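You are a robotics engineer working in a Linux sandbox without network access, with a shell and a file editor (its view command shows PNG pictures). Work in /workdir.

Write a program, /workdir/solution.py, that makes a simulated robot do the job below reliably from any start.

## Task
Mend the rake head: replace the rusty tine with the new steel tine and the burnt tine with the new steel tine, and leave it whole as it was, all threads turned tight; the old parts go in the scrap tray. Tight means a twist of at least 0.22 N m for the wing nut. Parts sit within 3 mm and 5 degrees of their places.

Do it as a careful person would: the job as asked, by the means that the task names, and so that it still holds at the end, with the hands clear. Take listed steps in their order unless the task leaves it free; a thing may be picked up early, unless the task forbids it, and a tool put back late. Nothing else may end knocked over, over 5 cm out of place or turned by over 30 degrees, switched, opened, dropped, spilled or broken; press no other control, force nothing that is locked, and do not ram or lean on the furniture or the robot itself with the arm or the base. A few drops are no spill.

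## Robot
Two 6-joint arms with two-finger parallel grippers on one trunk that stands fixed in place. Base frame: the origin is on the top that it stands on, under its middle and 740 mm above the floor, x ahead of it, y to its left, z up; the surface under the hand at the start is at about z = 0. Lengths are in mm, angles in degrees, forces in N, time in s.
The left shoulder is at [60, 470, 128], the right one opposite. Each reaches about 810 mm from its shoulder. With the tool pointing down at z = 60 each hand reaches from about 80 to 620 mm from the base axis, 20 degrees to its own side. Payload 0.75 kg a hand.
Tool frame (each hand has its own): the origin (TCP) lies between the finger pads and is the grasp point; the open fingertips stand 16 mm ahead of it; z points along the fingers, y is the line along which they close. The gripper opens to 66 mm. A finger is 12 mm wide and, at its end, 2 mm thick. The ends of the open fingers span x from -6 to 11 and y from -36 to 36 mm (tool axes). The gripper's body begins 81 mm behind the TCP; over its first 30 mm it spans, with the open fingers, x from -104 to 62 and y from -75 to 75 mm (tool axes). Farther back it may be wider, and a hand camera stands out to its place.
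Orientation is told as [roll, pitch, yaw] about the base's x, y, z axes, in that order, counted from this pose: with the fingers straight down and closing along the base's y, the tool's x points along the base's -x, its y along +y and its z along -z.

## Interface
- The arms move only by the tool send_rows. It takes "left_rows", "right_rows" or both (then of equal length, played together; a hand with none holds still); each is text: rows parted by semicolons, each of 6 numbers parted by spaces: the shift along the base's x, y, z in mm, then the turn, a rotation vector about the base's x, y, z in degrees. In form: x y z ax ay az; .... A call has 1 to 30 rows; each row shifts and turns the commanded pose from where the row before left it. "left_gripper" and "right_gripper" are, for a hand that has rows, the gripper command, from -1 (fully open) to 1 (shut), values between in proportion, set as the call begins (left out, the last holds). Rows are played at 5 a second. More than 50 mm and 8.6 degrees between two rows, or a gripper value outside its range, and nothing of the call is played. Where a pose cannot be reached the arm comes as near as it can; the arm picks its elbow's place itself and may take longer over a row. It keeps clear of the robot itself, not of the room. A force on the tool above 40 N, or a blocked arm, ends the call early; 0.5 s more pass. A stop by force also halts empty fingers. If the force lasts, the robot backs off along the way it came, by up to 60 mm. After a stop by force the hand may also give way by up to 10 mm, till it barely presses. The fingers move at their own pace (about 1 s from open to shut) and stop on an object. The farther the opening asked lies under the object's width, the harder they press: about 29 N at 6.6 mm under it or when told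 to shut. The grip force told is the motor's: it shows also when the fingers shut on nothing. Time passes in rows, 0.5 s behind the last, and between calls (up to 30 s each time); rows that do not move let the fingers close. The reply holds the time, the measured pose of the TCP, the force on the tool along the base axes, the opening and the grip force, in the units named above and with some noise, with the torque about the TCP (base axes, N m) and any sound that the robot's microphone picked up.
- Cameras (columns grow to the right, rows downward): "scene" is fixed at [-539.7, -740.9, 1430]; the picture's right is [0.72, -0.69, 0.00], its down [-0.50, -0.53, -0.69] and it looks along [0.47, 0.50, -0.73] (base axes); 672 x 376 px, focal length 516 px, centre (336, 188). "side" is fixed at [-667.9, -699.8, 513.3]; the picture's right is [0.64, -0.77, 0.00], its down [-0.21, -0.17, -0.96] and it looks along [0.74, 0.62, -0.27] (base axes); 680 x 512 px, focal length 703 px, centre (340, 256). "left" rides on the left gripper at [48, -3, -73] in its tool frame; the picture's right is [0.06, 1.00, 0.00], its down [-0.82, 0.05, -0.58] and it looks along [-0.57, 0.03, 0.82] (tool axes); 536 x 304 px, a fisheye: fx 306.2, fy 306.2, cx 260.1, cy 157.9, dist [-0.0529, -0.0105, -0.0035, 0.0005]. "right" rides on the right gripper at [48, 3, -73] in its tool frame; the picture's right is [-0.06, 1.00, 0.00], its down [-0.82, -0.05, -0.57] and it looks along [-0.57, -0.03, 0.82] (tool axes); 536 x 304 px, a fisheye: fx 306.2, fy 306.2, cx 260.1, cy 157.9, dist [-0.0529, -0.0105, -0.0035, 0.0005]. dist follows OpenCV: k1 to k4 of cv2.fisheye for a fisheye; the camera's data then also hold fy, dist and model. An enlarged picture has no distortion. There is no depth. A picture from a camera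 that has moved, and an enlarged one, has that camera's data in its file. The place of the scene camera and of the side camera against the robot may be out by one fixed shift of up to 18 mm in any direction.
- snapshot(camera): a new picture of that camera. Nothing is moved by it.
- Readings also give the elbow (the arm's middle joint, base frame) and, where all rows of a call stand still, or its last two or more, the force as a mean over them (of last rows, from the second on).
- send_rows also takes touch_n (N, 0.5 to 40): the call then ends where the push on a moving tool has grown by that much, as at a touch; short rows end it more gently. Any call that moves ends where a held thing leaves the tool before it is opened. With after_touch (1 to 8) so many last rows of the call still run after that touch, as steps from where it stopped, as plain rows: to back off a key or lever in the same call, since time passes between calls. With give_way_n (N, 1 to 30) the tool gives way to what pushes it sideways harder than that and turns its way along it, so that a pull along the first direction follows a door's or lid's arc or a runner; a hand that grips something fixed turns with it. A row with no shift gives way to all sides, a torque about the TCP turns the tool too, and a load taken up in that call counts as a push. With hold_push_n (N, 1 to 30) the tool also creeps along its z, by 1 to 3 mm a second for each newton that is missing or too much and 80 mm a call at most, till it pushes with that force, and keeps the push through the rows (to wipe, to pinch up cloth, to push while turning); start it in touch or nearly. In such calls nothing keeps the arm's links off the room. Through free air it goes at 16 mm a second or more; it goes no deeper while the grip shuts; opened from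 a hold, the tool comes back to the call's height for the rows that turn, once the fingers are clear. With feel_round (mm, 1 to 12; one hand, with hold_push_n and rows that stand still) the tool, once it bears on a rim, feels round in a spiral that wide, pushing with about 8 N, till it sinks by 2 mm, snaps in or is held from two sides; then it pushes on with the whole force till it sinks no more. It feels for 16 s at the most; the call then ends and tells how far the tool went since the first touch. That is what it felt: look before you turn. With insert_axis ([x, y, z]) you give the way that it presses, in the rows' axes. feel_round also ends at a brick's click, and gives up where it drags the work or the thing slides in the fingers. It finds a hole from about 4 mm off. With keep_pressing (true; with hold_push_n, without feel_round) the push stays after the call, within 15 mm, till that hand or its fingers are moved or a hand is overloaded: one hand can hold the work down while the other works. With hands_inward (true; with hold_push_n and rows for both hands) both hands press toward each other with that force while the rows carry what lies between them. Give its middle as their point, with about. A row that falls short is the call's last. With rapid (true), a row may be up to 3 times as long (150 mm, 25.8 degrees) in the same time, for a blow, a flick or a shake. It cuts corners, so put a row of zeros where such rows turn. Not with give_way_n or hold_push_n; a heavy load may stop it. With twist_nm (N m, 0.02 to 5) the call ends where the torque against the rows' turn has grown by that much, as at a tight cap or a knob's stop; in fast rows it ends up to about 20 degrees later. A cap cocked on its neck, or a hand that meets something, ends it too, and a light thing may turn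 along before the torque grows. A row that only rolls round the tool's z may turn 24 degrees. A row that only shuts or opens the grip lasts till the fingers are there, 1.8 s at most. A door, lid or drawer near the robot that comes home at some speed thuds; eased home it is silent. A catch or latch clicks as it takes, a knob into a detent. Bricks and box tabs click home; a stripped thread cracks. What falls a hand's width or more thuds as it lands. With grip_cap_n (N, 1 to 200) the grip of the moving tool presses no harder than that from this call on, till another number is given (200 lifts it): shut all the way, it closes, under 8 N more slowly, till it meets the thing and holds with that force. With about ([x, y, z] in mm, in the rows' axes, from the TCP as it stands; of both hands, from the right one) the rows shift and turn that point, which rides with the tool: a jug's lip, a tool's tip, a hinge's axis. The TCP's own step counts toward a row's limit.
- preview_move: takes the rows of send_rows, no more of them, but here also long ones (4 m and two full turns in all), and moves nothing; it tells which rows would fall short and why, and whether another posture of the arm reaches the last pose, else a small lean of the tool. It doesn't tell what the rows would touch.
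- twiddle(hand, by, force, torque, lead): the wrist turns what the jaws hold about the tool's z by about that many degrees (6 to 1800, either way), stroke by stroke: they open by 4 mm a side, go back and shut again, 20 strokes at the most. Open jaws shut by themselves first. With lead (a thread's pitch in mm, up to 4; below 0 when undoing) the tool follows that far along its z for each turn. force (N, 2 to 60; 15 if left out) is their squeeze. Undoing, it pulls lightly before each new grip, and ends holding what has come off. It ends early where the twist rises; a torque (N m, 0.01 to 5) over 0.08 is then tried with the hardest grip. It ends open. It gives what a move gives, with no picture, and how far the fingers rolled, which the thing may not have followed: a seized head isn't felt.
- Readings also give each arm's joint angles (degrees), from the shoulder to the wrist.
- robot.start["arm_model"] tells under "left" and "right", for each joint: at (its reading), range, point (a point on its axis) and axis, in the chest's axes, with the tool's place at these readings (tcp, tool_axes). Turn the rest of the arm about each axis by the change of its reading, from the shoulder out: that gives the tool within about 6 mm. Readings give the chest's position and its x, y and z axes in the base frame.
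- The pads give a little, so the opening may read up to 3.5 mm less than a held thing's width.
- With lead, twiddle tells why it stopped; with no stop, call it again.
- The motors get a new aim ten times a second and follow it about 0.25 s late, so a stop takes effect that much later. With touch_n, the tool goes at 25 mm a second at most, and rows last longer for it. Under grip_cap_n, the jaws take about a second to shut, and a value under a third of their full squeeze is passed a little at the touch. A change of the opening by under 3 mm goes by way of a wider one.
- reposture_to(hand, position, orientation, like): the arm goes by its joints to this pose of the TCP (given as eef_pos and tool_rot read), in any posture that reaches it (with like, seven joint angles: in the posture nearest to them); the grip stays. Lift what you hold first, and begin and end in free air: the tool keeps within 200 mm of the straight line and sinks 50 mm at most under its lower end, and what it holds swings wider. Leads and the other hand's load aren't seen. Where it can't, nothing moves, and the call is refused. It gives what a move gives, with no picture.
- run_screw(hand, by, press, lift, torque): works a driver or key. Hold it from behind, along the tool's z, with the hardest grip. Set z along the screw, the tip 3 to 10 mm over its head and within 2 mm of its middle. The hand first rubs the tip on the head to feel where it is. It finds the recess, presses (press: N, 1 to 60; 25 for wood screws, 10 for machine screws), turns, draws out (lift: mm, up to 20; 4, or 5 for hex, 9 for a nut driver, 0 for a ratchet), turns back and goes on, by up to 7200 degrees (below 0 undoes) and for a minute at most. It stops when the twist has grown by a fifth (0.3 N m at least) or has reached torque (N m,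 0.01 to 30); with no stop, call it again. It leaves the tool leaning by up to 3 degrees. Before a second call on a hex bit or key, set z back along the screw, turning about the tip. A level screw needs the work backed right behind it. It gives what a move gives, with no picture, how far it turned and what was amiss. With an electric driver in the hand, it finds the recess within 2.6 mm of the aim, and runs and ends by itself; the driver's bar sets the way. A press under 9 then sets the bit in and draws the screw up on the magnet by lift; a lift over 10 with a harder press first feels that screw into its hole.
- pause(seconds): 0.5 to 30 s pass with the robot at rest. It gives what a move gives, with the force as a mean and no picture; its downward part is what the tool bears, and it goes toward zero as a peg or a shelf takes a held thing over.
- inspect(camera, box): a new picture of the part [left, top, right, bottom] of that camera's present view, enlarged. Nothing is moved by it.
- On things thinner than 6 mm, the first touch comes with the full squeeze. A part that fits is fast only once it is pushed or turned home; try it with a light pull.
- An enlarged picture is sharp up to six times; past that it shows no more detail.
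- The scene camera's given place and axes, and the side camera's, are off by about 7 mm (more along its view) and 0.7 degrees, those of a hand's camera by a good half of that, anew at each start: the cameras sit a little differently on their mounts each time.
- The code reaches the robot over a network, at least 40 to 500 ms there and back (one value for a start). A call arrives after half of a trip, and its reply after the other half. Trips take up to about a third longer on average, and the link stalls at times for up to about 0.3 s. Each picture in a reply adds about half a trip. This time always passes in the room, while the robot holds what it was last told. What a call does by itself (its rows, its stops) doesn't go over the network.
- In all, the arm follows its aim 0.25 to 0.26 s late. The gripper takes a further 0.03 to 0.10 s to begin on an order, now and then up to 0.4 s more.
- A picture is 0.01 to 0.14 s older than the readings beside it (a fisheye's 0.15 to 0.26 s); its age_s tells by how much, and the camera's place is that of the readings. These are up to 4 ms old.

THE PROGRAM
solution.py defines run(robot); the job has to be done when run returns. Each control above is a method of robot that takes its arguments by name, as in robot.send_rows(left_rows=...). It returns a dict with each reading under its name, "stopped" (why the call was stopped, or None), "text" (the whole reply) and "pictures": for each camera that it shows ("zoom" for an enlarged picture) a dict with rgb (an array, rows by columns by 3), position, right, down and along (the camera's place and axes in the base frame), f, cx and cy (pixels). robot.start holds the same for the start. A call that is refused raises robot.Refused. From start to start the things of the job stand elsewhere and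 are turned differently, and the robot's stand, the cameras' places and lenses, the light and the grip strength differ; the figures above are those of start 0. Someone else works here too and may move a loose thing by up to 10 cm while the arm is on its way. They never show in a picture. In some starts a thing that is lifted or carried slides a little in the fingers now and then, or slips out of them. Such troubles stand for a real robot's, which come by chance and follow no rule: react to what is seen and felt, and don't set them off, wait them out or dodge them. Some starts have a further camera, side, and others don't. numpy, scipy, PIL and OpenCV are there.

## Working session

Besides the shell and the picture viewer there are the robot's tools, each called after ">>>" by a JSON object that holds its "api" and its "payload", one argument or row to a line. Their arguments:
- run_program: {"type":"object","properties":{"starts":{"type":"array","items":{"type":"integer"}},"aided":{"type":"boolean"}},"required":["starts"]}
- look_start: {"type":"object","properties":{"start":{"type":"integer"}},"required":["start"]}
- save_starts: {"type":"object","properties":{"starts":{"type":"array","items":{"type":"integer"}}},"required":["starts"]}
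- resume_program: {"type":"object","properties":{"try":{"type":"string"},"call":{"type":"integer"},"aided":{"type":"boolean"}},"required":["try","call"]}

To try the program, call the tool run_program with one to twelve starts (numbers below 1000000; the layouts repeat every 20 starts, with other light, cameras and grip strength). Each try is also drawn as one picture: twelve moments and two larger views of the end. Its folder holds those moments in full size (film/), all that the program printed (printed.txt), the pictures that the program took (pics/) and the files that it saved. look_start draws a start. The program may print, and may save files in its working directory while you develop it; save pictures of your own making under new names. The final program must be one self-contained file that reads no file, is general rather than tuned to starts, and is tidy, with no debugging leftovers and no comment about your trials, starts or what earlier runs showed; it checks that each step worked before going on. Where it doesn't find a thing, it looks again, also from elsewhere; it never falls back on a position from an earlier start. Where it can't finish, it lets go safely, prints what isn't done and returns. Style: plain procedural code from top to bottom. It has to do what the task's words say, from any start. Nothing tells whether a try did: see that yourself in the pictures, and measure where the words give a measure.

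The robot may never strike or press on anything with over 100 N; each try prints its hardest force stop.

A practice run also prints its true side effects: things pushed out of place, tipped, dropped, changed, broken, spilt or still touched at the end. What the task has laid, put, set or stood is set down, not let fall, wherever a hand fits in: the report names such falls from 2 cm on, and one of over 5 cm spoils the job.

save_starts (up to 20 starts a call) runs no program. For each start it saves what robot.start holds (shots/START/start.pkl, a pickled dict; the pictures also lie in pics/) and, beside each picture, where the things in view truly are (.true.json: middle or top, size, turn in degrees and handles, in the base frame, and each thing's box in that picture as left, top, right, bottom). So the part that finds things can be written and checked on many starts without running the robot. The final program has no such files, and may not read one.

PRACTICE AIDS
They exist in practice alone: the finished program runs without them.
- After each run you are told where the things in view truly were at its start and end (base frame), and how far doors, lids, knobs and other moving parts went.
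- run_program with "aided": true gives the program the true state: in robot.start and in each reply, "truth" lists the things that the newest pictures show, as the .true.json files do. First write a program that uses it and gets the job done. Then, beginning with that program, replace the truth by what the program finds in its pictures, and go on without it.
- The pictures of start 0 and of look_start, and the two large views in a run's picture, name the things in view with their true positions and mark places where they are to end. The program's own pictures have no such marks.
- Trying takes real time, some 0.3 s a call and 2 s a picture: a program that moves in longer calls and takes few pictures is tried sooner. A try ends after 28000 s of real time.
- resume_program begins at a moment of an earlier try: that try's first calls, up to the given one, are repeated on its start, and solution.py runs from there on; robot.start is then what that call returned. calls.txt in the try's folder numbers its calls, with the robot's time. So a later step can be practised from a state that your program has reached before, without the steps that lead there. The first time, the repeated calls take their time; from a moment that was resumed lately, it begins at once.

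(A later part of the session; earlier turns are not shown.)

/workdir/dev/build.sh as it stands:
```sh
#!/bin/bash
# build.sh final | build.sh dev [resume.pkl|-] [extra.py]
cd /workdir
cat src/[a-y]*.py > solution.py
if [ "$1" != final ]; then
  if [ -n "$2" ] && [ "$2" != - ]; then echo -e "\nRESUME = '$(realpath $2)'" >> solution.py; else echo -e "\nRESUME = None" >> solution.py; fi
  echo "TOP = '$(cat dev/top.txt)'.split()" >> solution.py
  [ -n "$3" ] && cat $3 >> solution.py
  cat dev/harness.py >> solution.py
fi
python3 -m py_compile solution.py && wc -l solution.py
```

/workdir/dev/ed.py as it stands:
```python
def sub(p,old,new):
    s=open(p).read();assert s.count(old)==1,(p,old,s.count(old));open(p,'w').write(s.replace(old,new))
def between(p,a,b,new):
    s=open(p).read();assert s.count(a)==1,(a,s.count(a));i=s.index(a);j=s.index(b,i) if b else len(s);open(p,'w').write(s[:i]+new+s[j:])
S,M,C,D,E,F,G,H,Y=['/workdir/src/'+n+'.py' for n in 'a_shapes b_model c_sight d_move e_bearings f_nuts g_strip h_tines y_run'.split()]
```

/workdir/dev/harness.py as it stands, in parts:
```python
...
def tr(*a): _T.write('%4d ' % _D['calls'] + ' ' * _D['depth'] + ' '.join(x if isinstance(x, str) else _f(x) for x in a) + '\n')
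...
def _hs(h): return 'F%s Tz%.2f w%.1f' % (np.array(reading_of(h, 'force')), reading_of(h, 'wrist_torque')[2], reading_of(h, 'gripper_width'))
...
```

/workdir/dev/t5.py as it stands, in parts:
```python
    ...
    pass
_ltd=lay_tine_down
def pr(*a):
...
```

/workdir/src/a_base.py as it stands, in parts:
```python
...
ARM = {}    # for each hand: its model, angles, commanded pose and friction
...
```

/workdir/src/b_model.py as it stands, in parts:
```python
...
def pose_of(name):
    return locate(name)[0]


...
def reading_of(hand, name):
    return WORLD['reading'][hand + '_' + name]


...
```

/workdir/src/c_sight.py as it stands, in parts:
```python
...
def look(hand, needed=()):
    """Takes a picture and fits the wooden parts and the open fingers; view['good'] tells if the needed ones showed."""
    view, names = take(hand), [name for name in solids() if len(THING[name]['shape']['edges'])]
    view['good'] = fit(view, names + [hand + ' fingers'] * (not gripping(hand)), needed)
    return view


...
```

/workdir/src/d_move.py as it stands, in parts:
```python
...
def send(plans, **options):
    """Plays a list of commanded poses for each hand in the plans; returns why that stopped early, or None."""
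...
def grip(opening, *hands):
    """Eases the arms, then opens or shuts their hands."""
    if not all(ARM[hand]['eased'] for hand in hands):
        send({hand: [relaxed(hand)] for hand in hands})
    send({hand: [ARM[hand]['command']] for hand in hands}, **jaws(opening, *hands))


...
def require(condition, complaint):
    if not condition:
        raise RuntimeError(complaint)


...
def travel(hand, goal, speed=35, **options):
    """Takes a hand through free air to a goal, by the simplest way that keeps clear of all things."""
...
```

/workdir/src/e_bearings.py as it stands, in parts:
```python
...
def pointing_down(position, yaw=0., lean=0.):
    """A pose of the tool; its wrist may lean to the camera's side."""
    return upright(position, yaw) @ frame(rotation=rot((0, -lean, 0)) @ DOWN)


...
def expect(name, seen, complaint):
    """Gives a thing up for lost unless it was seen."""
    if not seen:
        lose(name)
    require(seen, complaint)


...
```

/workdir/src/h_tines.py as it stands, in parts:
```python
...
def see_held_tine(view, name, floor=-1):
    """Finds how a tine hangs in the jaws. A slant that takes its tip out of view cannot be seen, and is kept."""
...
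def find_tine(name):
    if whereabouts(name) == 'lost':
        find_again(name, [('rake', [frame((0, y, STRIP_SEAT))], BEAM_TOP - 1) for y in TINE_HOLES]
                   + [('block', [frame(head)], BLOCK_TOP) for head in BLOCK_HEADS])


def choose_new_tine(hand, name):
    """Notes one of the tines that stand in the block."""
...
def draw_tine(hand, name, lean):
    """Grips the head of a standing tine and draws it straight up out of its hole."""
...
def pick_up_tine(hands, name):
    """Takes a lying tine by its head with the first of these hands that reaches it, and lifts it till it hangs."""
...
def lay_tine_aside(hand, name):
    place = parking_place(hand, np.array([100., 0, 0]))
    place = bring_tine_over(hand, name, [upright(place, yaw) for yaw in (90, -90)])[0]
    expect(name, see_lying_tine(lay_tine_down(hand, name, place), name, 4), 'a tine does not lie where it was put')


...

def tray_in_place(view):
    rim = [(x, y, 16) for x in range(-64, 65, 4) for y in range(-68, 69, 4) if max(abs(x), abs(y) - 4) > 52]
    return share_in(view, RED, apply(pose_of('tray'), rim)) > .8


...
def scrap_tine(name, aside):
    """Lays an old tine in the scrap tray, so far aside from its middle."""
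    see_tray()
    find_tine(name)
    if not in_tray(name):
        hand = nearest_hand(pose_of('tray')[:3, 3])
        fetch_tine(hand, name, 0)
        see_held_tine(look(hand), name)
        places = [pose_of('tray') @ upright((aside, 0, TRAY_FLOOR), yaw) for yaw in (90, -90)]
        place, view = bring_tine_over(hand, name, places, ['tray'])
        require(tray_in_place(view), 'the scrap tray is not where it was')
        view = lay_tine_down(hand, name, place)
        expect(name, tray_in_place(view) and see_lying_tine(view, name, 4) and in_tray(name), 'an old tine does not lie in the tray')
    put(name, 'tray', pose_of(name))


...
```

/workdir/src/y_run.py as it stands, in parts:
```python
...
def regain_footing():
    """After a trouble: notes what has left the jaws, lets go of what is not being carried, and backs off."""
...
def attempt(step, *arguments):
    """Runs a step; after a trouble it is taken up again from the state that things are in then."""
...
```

```bash
cd /workdir/dev; python3 - <<'EOF'
from ed import *
sub(H,"def tray_in_place(view):","def tray_in_place(view, least):")
sub(H,"rim)) > .8\n","rim)) > least\n")
sub(H,"require(tray_in_place(view),","require(tray_in_place(view, .88),")
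sub(H,"expect(name, tray_in_place(view) and","expect(name, tray_in_place(view, .7) and")
EOF
(python3 t5.py 0 1 & python3 t5.py 5 6; wait); ./build.sh dev
```

```text
260 0
trouble: a hand cannot reach its goal
  File "/workdir/src/y_run.py", line 41, in attempt
    return step(*arguments)
  File "/workdir/src/h_tines.py", line 264, in fit_tine
    insert_tine(hand, name, y)
    ~~~~~~~~~~~^^^^^^^^^^^^^^^
  File "/workdir/src/h_tines.py", line 235, in insert_tine
    require(not move(at(-11, TINE_RISE + 12), free=True), 'a new tine was stopped on its way')
                ~~~~^^^^^^^^^^^^^^^^^^^^^^^^^^^^^^^^^^^^
  File "/workdir/src/d_move.py", line 172, in move
    require(all(paths.values()), 'a hand cannot reach its goal')
    ~~~~~~~^^^^^^^^^^^^^^^^^^^^^^^^^^^^^^^^^^^^^^^^^^^^^^^^^^^^^
  File "/workdir/src/d_move.py", line 166, in require
    raise RuntimeError(complaint)
RuntimeError: a hand cannot reach its goal

310 100
trouble: a hand cannot reach its goal
  File "/workdir/src/y_run.py", line 41, in attempt
    return step(*arguments)
  File "/workdir/src/h_tines.py", line 264, in fit_tine
    insert_tine(hand, name, y)
    ~~~~~~~~~~~^^^^^^^^^^^^^^^
  File "/workdir/src/h_tines.py", line 235, in insert_tine
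    require(not move(at(-11, TINE_RISE + 12), free=True), 'a new tine was stopped on its way')
                ~~~~^^^^^^^^^^^^^^^^^^^^^^^^^^^^^^^^^^^^
  File "/workdir/src/d_move.py", line 172, in move
    require(all(paths.values()), 'a hand cannot reach its goal')
    ~~~~~~~^^^^^^^^^^^^^^^^^^^^^^^^^^^^^^^^^^^^^^^^^^^^^^^^^^^^^
  File "/workdir/src/d_move.py", line 166, in require
    raise RuntimeError(complaint)
RuntimeError: a hand cannot reach its goal

2152 solution.py
```

```bash
cd /workdir/dev; sed -i "s/^_ltd=lay_tine_down/g['see_held_tine']=sht/" t5.py; cat > x_hang.py <<'EOF'

def _truth(tag):
    look('left')
    for t in _D['log'][-1]['r'].get('truth', []):
        if 'tine' in t['name'] and abs(t['centre'][2] - 72) > 2 and abs(t['centre'][2] - 79) > 1: tr('TRUTH', tag, str({k: v for k, v in t.items() if k in ('centre', 'yaw', 'tilt')}), pose_of('left'), _hs('left'))
def _exp():
    h, n = 'left', 'first new tine'
    choose_new_tine(h, n); draw_tine(h, n, 0); see_held_tine(look(h), n)
    lay_tine_aside(h, n); _truth('laid')
    try: pick_up_tine([h], n)
    except RuntimeError as e: tr('ERR', str(e))
    _truth('picked')
    for cap in (8, 4, 2.5, 1.5, 1):
        r = send({h: [ARM[h]['command']] * 6}, grip_cap_n=cap); tr('cap', str(cap), str(reading_of(h, 'grasp_force'))); _truth('cap')
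        r = send({h: [ARM[h]['command']] * 3}, grip_cap_n=200); _truth('firm')
    travel(h, pointing_down((150, 150, 230), -90)); see_held_tine(look(h), n)
    grip(28, h); regain_footing(); _truth('dropped'); find_tine(n); tr('found', pose_of(n))
    pick_up_tine([h], n); _truth('picked')
def mend(to_do):
    attempt(survey); _exp()
EOF
./build.sh dev - dev/x_hang.py;  (python3 t5.py 0 1 & python3 t5.py 5 6; wait)
```

```text
2172 solution.py
310 100
trouble: can't multiply sequence by non-int of type 'numpy.bool'
  File "/workdir/src/y_run.py", line 41, in attempt
    return step(*arguments)
  File "/workdir/src/f_nuts.py", line 244, in put_nut_on
    idle = run_down(hand, nut)
  File "/workdir/dev/t5.py", line 53, in rd
    r=_rd(h,n);note(n,NUT,'rake',frame((0,n[1],NUT_SEAT)));return r
  File "/workdir/src/f_nuts.py", line 211, in run_down
    stopped = stroke(hand, nut, -1, press_depth(hand) + 2 if nut_height(nut) > 6 else 2, twist_nm=.13)
  File "/workdir/src/f_nuts.py", line 84, in stroke
    stopped = roll(hand, way * 90 - before, 0, relaxed(hand), press, **options)
  File "/workdir/src/d_move.py", line 255, in roll
    return send({hand: [ARM[hand]['command']] + pressed + poses[-1:] * (press > 0)}, **jaws(opening, hand), **options)
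                                                          ~~~~~~~~~~~^~~~~~~~~~~~~
TypeError: can't multiply sequence by non-int of type 'numpy.bool'

260 0
trouble: can't multiply sequence by non-int of type 'numpy.bool'
  File "/workdir/src/y_run.py", line 41, in attempt
    return step(*arguments)
  File "/workdir/src/f_nuts.py", line 244, in put_nut_on
    idle = run_down(hand, nut)
  File "/workdir/dev/t5.py", line 53, in rd
    r=_rd(h,n);note(n,NUT,'rake',frame((0,n[1],NUT_SEAT)));return r
  File "/workdir/src/f_nuts.py", line 211, in run_down
    stopped = stroke(hand, nut, -1, press_depth(hand) + 2 if nut_height(nut) > 6 else 2, twist_nm=.13)
  File "/workdir/src/f_nuts.py", line 84, in stroke
    stopped = roll(hand, way * 90 - before, 0, relaxed(hand), press, **options)
  File "/workdir/src/d_move.py", line 255, in roll
    return send({hand: [ARM[hand]['command']] + pressed + poses[-1:] * (press > 0)}, **jaws(opening, hand), **options)
                                                          ~~~~~~~~~~~^~~~~~~~~~~~~
TypeError: can't multiply sequence by non-int of type 'numpy.bool'
```

>>> {"api": "run_program", "payload": {
  "starts": [60,65],
  "aided": true
}}

```text
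start 60: the program ran to its end; ended at 142 s after 73 calls; force stops 0; side effects: none; picture: runs/015_start60/film.png
truly, at the start (base frame, mm): steel tine middle [310.0, 280.0, 72.0], turned -90.0 degrees; steel tine middle [310.0, 240.0, 72.0], turned -90.0 degrees; steel tine middle [310.0, 200.0, 72.0], turned -90.0 degrees; steel tine middle [310.0, 160.0, 72.0], turned -90.0 degrees; steel tine middle [310.0, 120.0, 72.0], turned -90.0 degrees; steel tine middle [286.0, 474.0, 79.0], turned -90.0 degrees; steel tine middle [310.0, 40.0, 72.0], turned -90.0 degrees; steel tine middle [286.0, 418.0, 79.0], turned -90.0 degrees; steel tine middle [310.0, -40.0, 72.0], turned -90.0 degrees; keeper strip middle [310.0, 100.0, 127.0], turned -90.0 degrees; wing nut middle [310.0, 260.0, 144.0], turned -90.0 degrees; wing nut middle [310.0, 100.0, 144.0], turned -90.0 degrees; wing nut middle [310.0, -60.0, 144.0], turned -90.0 degrees; rusty tine middle [310.0, 80.0, 72.0], turned -90.0 degrees; burnt tine middle [310.0, 0.0, 72.0], turned -90.0 degrees; scrap tray top [310.0, -265.0, 4.0], turned -90.0 degrees
truly, at the end (base frame, mm): steel tine middle [310.0, 280.0, 72.0], turned -90.0 degrees; steel tine middle [310.0, 240.0, 72.0], turned -90.0 degrees; steel tine middle [310.0, 200.0, 72.0], turned -90.0 degrees; steel tine middle [310.0, 160.0, 72.0], turned -90.0 degrees; steel tine middle [310.0, 120.0, 72.0], turned -90.0 degrees; steel tine middle [286.0, 474.0, 79.0], turned -90.0 degrees; steel tine middle [310.0, 40.0, 72.0], turned -90.0 degrees; steel tine middle [105.0, 162.0, 5.0], turned 75.0 degrees; steel tine middle [310.0, -40.0, 72.0], turned -90.0 degrees; keeper strip middle [310.0, 100.0, 127.0], turned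 -90.0 degrees; wing nut middle [310.0, 260.0, 144.0], turned -90.0 degrees; wing nut middle [310.0, 100.0, 144.0], turned -90.0 degrees; wing nut middle [310.0, -60.0, 144.0], turned -90.0 degrees; rusty tine middle [310.0, 80.0, 72.0], turned -90.0 degrees; burnt tine middle [310.0, 0.0, 72.0], turned -90.0 degrees; scrap tray top [310.0, -265.0, 4.0], turned -90.0 degrees
73 Not done: replacing the rusty tine, replacing the burnt tine, putting the keeper strip back, tightening the wing nuts.

start 65: the program ran to its end; ended at 193 s after 96 calls; force stops 0; side effects: none; picture: runs/015_start65/film.png
truly, at the start (base frame, mm): steel tine middle [260.0, 280.0, 72.0], turned -90.0 degrees; steel tine middle [260.0, 240.0, 72.0], turned -90.0 degrees; steel tine middle [260.0, 200.0, 72.0], turned -90.0 degrees; steel tine middle [260.0, 160.0, 72.0], turned -90.0 degrees; steel tine middle [260.0, 120.0, 72.0], turned -90.0 degrees; steel tine middle [236.0, 474.0, 79.0], turned -90.0 degrees; steel tine middle [260.0, 40.0, 72.0], turned -90.0 degrees; steel tine middle [236.0, 418.0, 79.0], turned -90.0 degrees; steel tine middle [260.0, -40.0, 72.0], turned -90.0 degrees; steel tine middle [260.0, -80.0, 72.0], turned -90.0 degrees; keeper strip middle [260.0, 100.0, 127.0], turned -90.0 degrees; wing nut middle [260.0, 260.0, 144.0], turned -90.0 degrees; wing nut middle [260.0, 100.0, 144.0], turned -90.0 degrees; wing nut middle [260.0, -60.0, 144.0], turned -90.0 degrees; rusty tine middle [260.0, 80.0, 72.0], turned -90.0 degrees; burnt tine middle [260.0, 0.0, 72.0], turned -90.0 degrees
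truly, at the end (base frame, mm): steel tine middle [260.0, 280.0, 72.0], turned -90.0 degrees; steel tine middle [260.0, 240.0, 72.0], turned -90.0 degrees; steel tine middle [260.0, 200.0, 72.0], turned -90.0 degrees; steel tine middle [260.0, 160.0, 72.0], turned -90.0 degrees; steel tine middle [260.0, 120.0, 72.0], turned -90.0 degrees; steel tine middle [236.0, 474.0, 79.0], turned -90.0 degrees; steel tine middle [260.0, 40.0, 72.0], turned -90.0 degrees; steel tine middle [100.0, 212.0, 5.0], turned 128.0 degrees; steel tine middle [260.0, -40.0, 72.0], turned -90.0 degrees; steel tine middle [260.0, -80.0, 72.0], turned -90.0 degrees; keeper strip middle [260.0, 100.0, 127.0], turned -90.0 degrees; wing nut middle [260.0, 260.0, 144.0], turned -90.0 degrees; wing nut middle [260.0, 100.0, 144.0], turned -90.0 degrees; wing nut middle [260.0, -60.0, 144.0], turned -90.0 degrees; rusty tine middle [260.0, 80.0, 72.0], turned -90.0 degrees; burnt tine middle [260.0, 0.0, 72.0], turned -90.0 degrees
96 Not done: replacing the rusty tine, replacing the burnt tine, putting the keeper strip back, tightening the wing nuts.
```

```bash
cd /workdir; for r in 015_start60 015_start65; do echo $r; grep -v " fit view\| travel\| = off\|search" runs/$r/trace.txt | cut -c1-210 | head -75; done
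```

```text
015_start60
   0 ==== step 1 survey clock 0 real 0
   9 spot view9 TINE FOUND 0.55 of 1 <282.7 420.1 127.0 y0.7 t3.6> shift [1.28 0.82 0.  ] [-0.71  3.55  0.  ]
   9 draw_tine left first new tine 0
  11   spot view11 TINE FOUND 0.46 of 1 <284.0 421.0 127.0 y0.4 t0.6> shift [-0.69  0.61  0.  ] [ 0.64 -4.1   0.  ]
  11  settle l<284.1 418.2 150.5 y-89.5 t0.0> [ 2.8  0.  11. ] 1.20
  14   spot view14 TINE FOUND 0.46 of 1 <284.7 419.5 127.0 y0.3 t2.3> shift [ 0.32 -1.52  0.  ] [ 2.34  0.67 -0.  ]
  14  move l<284.7 416.7 132.5 y-89.5 t0.0> speed=6 free=True
  15  settle l<284.7 416.7 132.5 y-89.5 t0.0> [ 2.8  0.  11. ] 0.80
  18  grip 0 <284.6 416.7 132.1 y-89.9 t0.4> F[ 0.4 -0.6 -0.3] Tz0.06 w11.3
  18  move l<284.6 416.7 187.1 y-89.9 t0.4> speed=7
  20  spot view20 TINE FOUND 0.55 of 6 <283.8 420.9 183.2 y-89.9 t3.0> shift [-0.06 -0.02  1.76] [-0.26  2.64 -0.  ]
  20   held [ 2.86 -0.02  3.74] [0.26 2.64 0.  ] pitch 2.6
  22  spot view22 TINE FOUND 0.41 of 6 <103.8 107.1 150.3 y90.0 t1.7> shift [-0.71 -0.05 -0.68] [ 0.15 -1.74  0.  ]
  22   held [ 3.8  -0.07  4.41] [ 0.11 -1.74  0.  ] pitch -1.7
  22 lay_tine_down left first new tine <105.0 155.0 0.0 y90.0 t0.0>
  22  move l<104.9 103.9 113.4 y90.0 t0.0> free=True
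  23  move l<104.9 103.9 97.4 y90.0 t0.0> speed=3
  24  move l<104.9 121.4 100.1 y90.0 t0.0> l<104.9 138.4 95.7 y90.0 t0.0> l<104.9 154.3 88.1 y90.0 t0.0> l<104.9 168.4 77.6 y90.0 t0.0> l<104.9 180.2 64.6 y90.0 t0.0> l<104.9 189.4 49.6 y90.0 t0.0> l<104.9 195.
  27  grip 28 <103.6 199.7 21.2 y89.5 t0.7> F[ 1.7 -3.4 -3.1] Tz0.02 w28.4
  27  move l<103.6 199.7 81.2 y89.5 t0.7> speed=12
  30  spot view30 TINE FOUND 0.66 of 1 <102.7 208.6 8.8 y89.9 t87.3> shift [-1.64  0.74  6.66] [ 0.15 -0.21 -0.  ]
  31 TRUTH laid {'centre': [105.0, 162.0, 5.0], 'yaw': 75.0, 'tilt': 88} <79.4 156.7 202.2 y-0.1 t0.5> F[ 1.5  6.  -3.4] Tz-0.01 w28.4
  31 pick_up_tine [left] first new tine
  33   spot view33 TINE FOUND 0.73 of 1 <103.5 208.4 7.1 y90.0 t87.7> shift [ 1.72 -0.8  -0.21] [-0.17  0.42  0.  ]
  33  settle l<103.5 200.6 39.9 y-90.0 t0.0> [ 2.8  0.  11. ] 1
  37   spot view37 TINE FOUND 0.69 of 1 <103.3 207.7 7.2 y90.2 t87.5> shift [-0.11  0.17 -0.71] [-0.19 -0.23  0.  ]
  37  settle l<103.3 199.9 18.0 y-89.8 t0.0> [ 2.8  0.  11. ] 1
  43 ERR a hand met something
  44 TRUTH picked {'centre': [105.0, 162.0, 5.0], 'yaw': 75.0, 'tilt': 88} <104.1 202.7 16.7 y-89.9 t0.3> F[-0.7  7.2 16.7] Tz-0.22 w28.4
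  45 cap 8 0.1
  46 TRUTH cap {'centre': [105.0, 162.0, 5.0], 'yaw': 75.0, 'tilt': 88} <104.1 202.8 16.7 y-89.8 t0.3> F[-1.3  7.2 16.6] Tz-0.22 w28.4
  48 TRUTH firm {'centre': [105.0, 162.0, 5.0], 'yaw': 75.0, 'tilt': 88} <104.1 202.9 16.7 y-89.8 t0.3> F[-0.5  7.4 15.4] Tz-0.22 w28.4
  49 cap 4 0.1
  50 TRUTH cap {'centre': [105.0, 162.0, 5.0], 'yaw': 75.0, 'tilt': 88} <104.0 202.9 16.6 y-89.8 t0.2> F[-0.2  8.3 15.7] Tz-0.24 w28.4
  52 TRUTH firm {'centre': [105.0, 162.0, 5.0], 'yaw': 75.0, 'tilt': 88} <104.3 202.8 16.8 y-89.7 t0.2> F[ 0.5  8.6 16. ] Tz-0.21 w28.4
  53 cap 2.5 0.2
  54 TRUTH cap {'centre': [105.0, 162.0, 5.0], 'yaw': 75.0, 'tilt': 88} <104.3 203.1 16.7 y-89.7 t0.2> F[-0.6  8.4 16. ] Tz-0.23 w28.6
  56 TRUTH firm {'centre': [105.0, 162.0, 5.0], 'yaw': 75.0, 'tilt': 88} <104.3 203.2 16.6 y-89.7 t0.2> F[-1.4  9.4 17.1] Tz-0.22 w28.6
  57 cap 1.5 0.5
  58 TRUTH cap {'centre': [105.0, 162.0, 5.0], 'yaw': 75.0, 'tilt': 88} <104.3 203.2 16.6 y-89.7 t0.2> F[-1.6  9.1 15.3] Tz-0.19 w28.6
  60 TRUTH firm {'centre': [105.0, 162.0, 5.0], 'yaw': 75.0, 'tilt': 88} <104.3 203.3 16.4 y-89.6 t0.2> F[-0.9  8.9 15.6] Tz-0.20 w28.6
  61 cap 1 0.6
  62 TRUTH cap {'centre': [105.0, 162.0, 5.0], 'yaw': 75.0, 'tilt': 88} <104.3 203.4 16.4 y-89.6 t0.2> F[-1.1  9.8 16.4] Tz-0.21 w28.6
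  64 TRUTH firm {'centre': [105.0, 162.0, 5.0], 'yaw': 75.0, 'tilt': 88} <104.3 203.4 16.4 y-89.6 t0.2> F[-0.5  9.7 16.4] Tz-0.22 w28.6
  66 ==== step 2 empty_hands clock 131 real 216
  66  regain_footing
  68   grip 44.40 <150.5 150.0 226.5 y-90.1 t0.2> F[-0.8  0.1 -0.1] Tz-0.03 w44.4
  70   grip 66.00 <257.5 -343.9 289.9 y-0.1 t0.6> F[-2.  -1.5 -0.7] Tz-0.05 w65.9
  70 ==== step 3 withdraw clock 136 real 221
  72  grip 66 <150.7 150.3 226.6 y-90.0 t0.3> F[-0.5  5.2 -2.7] Tz0.04 w65.9
  72  grip 66 <257.5 -343.8 289.8 y0.2 t0.5> F[-1.9 -0.8  0.3] Tz-0.08 w65.9
  73 PRINT Not done: replacing the rusty tine, replacing the burnt tine, putting the keeper strip back, tightening the wing nuts.
  73 END real 229
015_start65
   0 ==== step 1 survey clock 0 real 0
   7 spot view7 TINE FOUND 0.59 of 1 <241.3 421.9 127.0 y0.6 t1.9> shift [1.96 0.8  0.  ] [ 0.83 -1.75  0.  ]
   7 draw_tine left first new tine 0
   9   spot view9 TINE FOUND 0.57 of 1 <242.1 422.8 127.0 y0.5 t2.4> shift [-0.62  0.6   0.  ] [-2.79  0.45  0.  ]
   9  settle l<242.1 420.0 150.5 y-89.3 t0.0> [ 2.8  0.  11. ] 1.20
  11   spot view11 TINE FOUND 0.49 of 1 <242.0 421.6 127.0 y0.7 t2.9> shift [-0.24 -0.84  0.  ] [ 4.2  -0.48 -0.  ]
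  11  move l<242.0 418.8 132.5 y-89.3 t0.0> speed=6 free=True
  12  settle l<242.0 418.8 132.5 y-89.3 t0.0> [ 2.8  0.  11. ] 0.80
  16  grip 0 <241.8 419.0 132.8 y-89.6 t0.1> F[ 2.9 -1.7  0. ] Tz-0.04 w11.3
  16  move l<241.8 419.0 187.8 y-89.6 t0.1> speed=7
  18  spot view18 TINE FOUND 0.57 of 6 <239.4 422.8 181.8 y-88.8 t3.4> shift [-0.3  -0.   -0.47] [ 0.38  3.33 -0.  ]
  18   held [ 3.1  -0.    5.97] [-0.38  3.33  0.  ] pitch 3.3
  20  spot view20 TINE FOUND 0.62 of 6 <57.9 217.8 151.3 y-89.6 t1.1> shift [-0.06  0.25 -1.05] [-0.71 -8.62  0.  ]
  20   held [2.9  0.26 7.05] [ 0.34 -0.62 -0.01] pitch -0.6
  20 lay_tine_down left first new tine <60.0 170.0 0.0 y-90.0 t0.0>
  20  move l<59.8 220.2 116.0 y-90.0 t0.0> free=True
  21  move l<59.8 220.2 101.8 y-90.0 t0.0> speed=3
  22  move l<59.8 202.9 101.3 y-90.0 t0.0> l<59.8 186.1 96.6 y-90.0 t0.0> l<59.8 170.6 88.9 y-90.0 t0.0> l<59.8 156.8 78.4 y-90.0 t0.0> l<59.8 145.2 65.5 y-90.0 t0.0> l<59.8 136.2 50.6 y-90.0 t0.0> l<59.8 130.2
  25  grip 28 <61.5 128.0 16.7 y-90.2 t0.3> F[ 0.6 -3.5 -1.4] Tz0.06 w28.4
  25  move l<61.5 128.0 76.7 y-90.2 t0.3> speed=12
  28  spot view28 TINE FOUND 0.68 of 1 <62.3 125.2 2.2 y-89.1 t86.4> shift [4.78 0.92 0.63] [-0.87 -1.06 -0.  ]
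  29 TRUTH laid {'centre': [55.0, 175.0, 5.0], 'yaw': -91.0, 'tilt': 88} <34.4 173.4 200.0 y0.1 t0.2> F[ 0.9  6.2 -5.3] Tz-0.08 w28.4
  29 pick_up_tine [left] first new tine
  31   spot view31 TINE FOUND 0.80 of 1 <60.9 123.9 3.9 y-90.5 t85.1> shift [-1.68 -1.39  1.35] [ 1.39 -1.32  0.  ]
  31  settle l<60.9 126.1 36.5 y-90.5 t0.0> [ 2.8  0.  11. ] 1
  35   spot view35 TINE FOUND 0.81 of 1 <61.1 124.0 4.8 y-90.2 t85.5> shift [-0.86  0.24  0.01] [-0.3   0.41  0.  ]
  35  settle l<61.2 126.1 15.4 y-90.2 t0.0> [ 2.8  0.  11. ] 1
  38  grip 0 <61.4 125.2 17.0 y-90.6 t0.1> F[0.8 0.1 0.9] Tz-0.05 w11.3
  38  move l<61.4 125.2 127.0 y-90.6 t0.1> speed=10
  40   spot view40 TINE FOUND 0.45 of 6 <61.8 127.1 120.6 y-90.3 t27.6> shift [-1.42  0.15 -0.54] [-0.69  3.62 -0.  ]
  40    held [2.28 0.15 6.35] [ 0.68 27.62 -0.15] pitch 27.6
  41 TRUTH picked {'centre': [54.0, 174.0, 115.0], 'yaw': -98.0, 'tilt': 88} <61.7 124.2 128.1 y-90.6 t0.4> F[ 0.6 -0.2 -5.1] Tz-0.06 w11.3
  42 cap 8 8.1
  43 TRUTH cap {'centre': [54.0, 173.0, 116.0], 'yaw': -97.0, 'tilt': 87} <61.6 124.0 129.0 y-90.7 t0.5> F[ 0.9 -0.6 -2.6] Tz-0.01 w12.1
  45 TRUTH firm {'centre': [54.0, 173.0, 116.0], 'yaw': -97.0, 'tilt': 87} <61.5 123.5 129.5 y-90.7 t0.6> F[ 0.3 -0.9 -2.5] Tz-0.04 w11.3
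  46 cap 4 5.5
  47 TRUTH cap {'centre': [54.0, 173.0, 117.0], 'yaw': -98.0, 'tilt': 87} <61.2 123.6 130.2 y-90.6 t0.6> F[ 0.   0.3 -2.9] Tz0.05 w12.2
  49 TRUTH firm {'centre': [55.0, 173.0, 117.0], 'yaw': -93.0, 'tilt': 87} <61.8 123.4 130.7 y-90.6 t0.6> F[ 1.3 -0.2 -4.1] Tz-0.07 w11.3
  50 cap 2.5 3.9
  51 TRUTH cap {'centre': [54.0, 172.0, 117.0], 'yaw': -96.0, 'tilt': 87} <61.0 123.0 131.3 y-90.5 t0.7> F[-0.7 -0.5 -2.8] Tz0.04 w12.2
  53 TRUTH firm {'centre': [54.0, 172.0, 117.0], 'yaw': -97.0, 'tilt': 87} <61.0 122.9 131.7 y-90.5 t0.8> F[ 0.3 -2.  -2.6] Tz-0.01 w11.3
  54 cap 1.5 3.4
  55 TRUTH cap {'centre': [54.0, 172.0, 118.0], 'yaw': -96.0, 'tilt': 87} <60.8 122.3 131.9 y-90.5 t0.9> F[-0.8 -3.  -0.7] Tz0.05 w12.2
  57 TRUTH firm {'centre': [54.0, 172.0, 118.0], 'yaw': -97.0, 'tilt': 87} <60.7 122.7 132.3 y-90.5 t0.9> F[ 0.  -0.2 -2.4] Tz0.04 w11.3
  58 cap 1 3.3
  59 TRUTH cap {'centre': [55.0, 172.0, 118.0], 'yaw': -92.0, 'tilt': 87} <61.2 123.3 132.9 y-90.5 t0.8> F[ 1.5 -0.6 -0.8] Tz-0.06 w12.2
  61 TRUTH firm {'centre': [54.0, 172.0, 118.0], 'yaw': -96.0, 'tilt': 87} <60.4 122.7 133.3 y-90.5 t1.0> F[ 0.1 -3.2 -0.9] Tz0.05 w11.3
  63  spot view63 TINE FOUND 0.47 of 6 <152.7 152.2 224.0 y-89.8 t27.2> shift [-0.74  0.    0.45] [ 0.38  3.04 -0.  ]
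  63   held [3.05 0.15 5.49] [ 0.32 27.04 -0.03] pitch 27.0
  65  SOUND heard thud
  65 grip 28 <152.9 148.9 231.0 y-89.9 t0.3> F[ 1.  -0.3  1.3] Tz-0.02 w28.4
  65 regain_footing
  66  move l<60.0 170.0 20.0 y-90.0 t0.0> speed=5 touch_n=15
  69  grip 66 <58.7 169.7 21.9 y-90.1 t0.2> F[ 0.1 -0.8 -2.6] Tz0.00 w66.1
  71  grip 66.00 <58.7 169.6 22.0 y-90.1 t0.2> F[-0.1 -0.1 -3.2] Tz-0.01 w66.1
  71  move l<58.7 169.6 57.0 y-90.1 t0.2> speed=7
  74  grip 66.00 <255.3 -341.1 291.4 y-1.4 t0.4> F[-1.9  1.3 -1.7] Tz-0.09 w66.1
  75 TRUTH dropped {'centre': [100.0, 212.0, 5.0], 'yaw': 128.0, 'tilt': 88} <59.0 169.6 57.0 y-90.1 t0.1> F[ 0.7 -0.1 -4. ] Tz-0.06 w66.1
  75 find_again first new tine [14]
  78  spot view78 TINE FOUND 0.49 of 6 <66.6 184.6 8.1 y112.0 t88.7> shift [ 3.72 -1.1  -0.75] [-1.25  3.7  -0.47]
  78 found <66.6 184.6 8.1 y112.0 t88.7>
  78 pick_up_tine [left] first new tine
  80   spot view80 TINE FOUND 0.73 of 1 <68.3 183.3 6.6 y120.3 t87.3> shift [-2.06  1.45 -0.52] [ 1.48 -0.1  -0.  ]
  80  settle l<70.0 184.6 39.4 y-142.2 t0.0> [ 2.8  0.  11. ] 1
  82   spot view82 TINE FOUND 0.79 of 1 <68.0 182.7 5.1 y123.2 t85.5> shift [-0.3   1.51  0.51] [ 1.79  0.27 -0.  ]
  82  settle l<69.7 184.0 15.7 y-142.5 t0.0> [ 2.8  0.  11. ] 1
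  88 ==== step 2 empty_hands clock 180 real 299
  88  regain_footing
  90   grip 45.20 <72.6 179.9 16.8 y-142.8 t1.5> F[0.7 2.6 2.7] Tz-0.04 w44.8
  90   move l<72.6 179.9 51.8 y-142.8 t1.5> speed=7
  93   grip 66.00 <256.0 -340.6 291.0 y-1.5 t0.6> F[0.1 0.1 0. ] Tz-0.07 w66.1
  93 ==== step 3 withdraw clock 186 real 303
  95  grip 66 <72.2 179.4 50.2 y-142.8 t1.5> F[0.1 1.8 1.5] Tz-0.01 w66.1
  95  grip 66 <256.0 -340.6 291.0 y-1.5 t0.6> F[-0.3  0.9  0. ] Tz-0.07 w66.1
  96 PRINT Not done: replacing the rusty tine, replacing the burnt tine, putting the keeper strip back, tightening the wing nuts.
```

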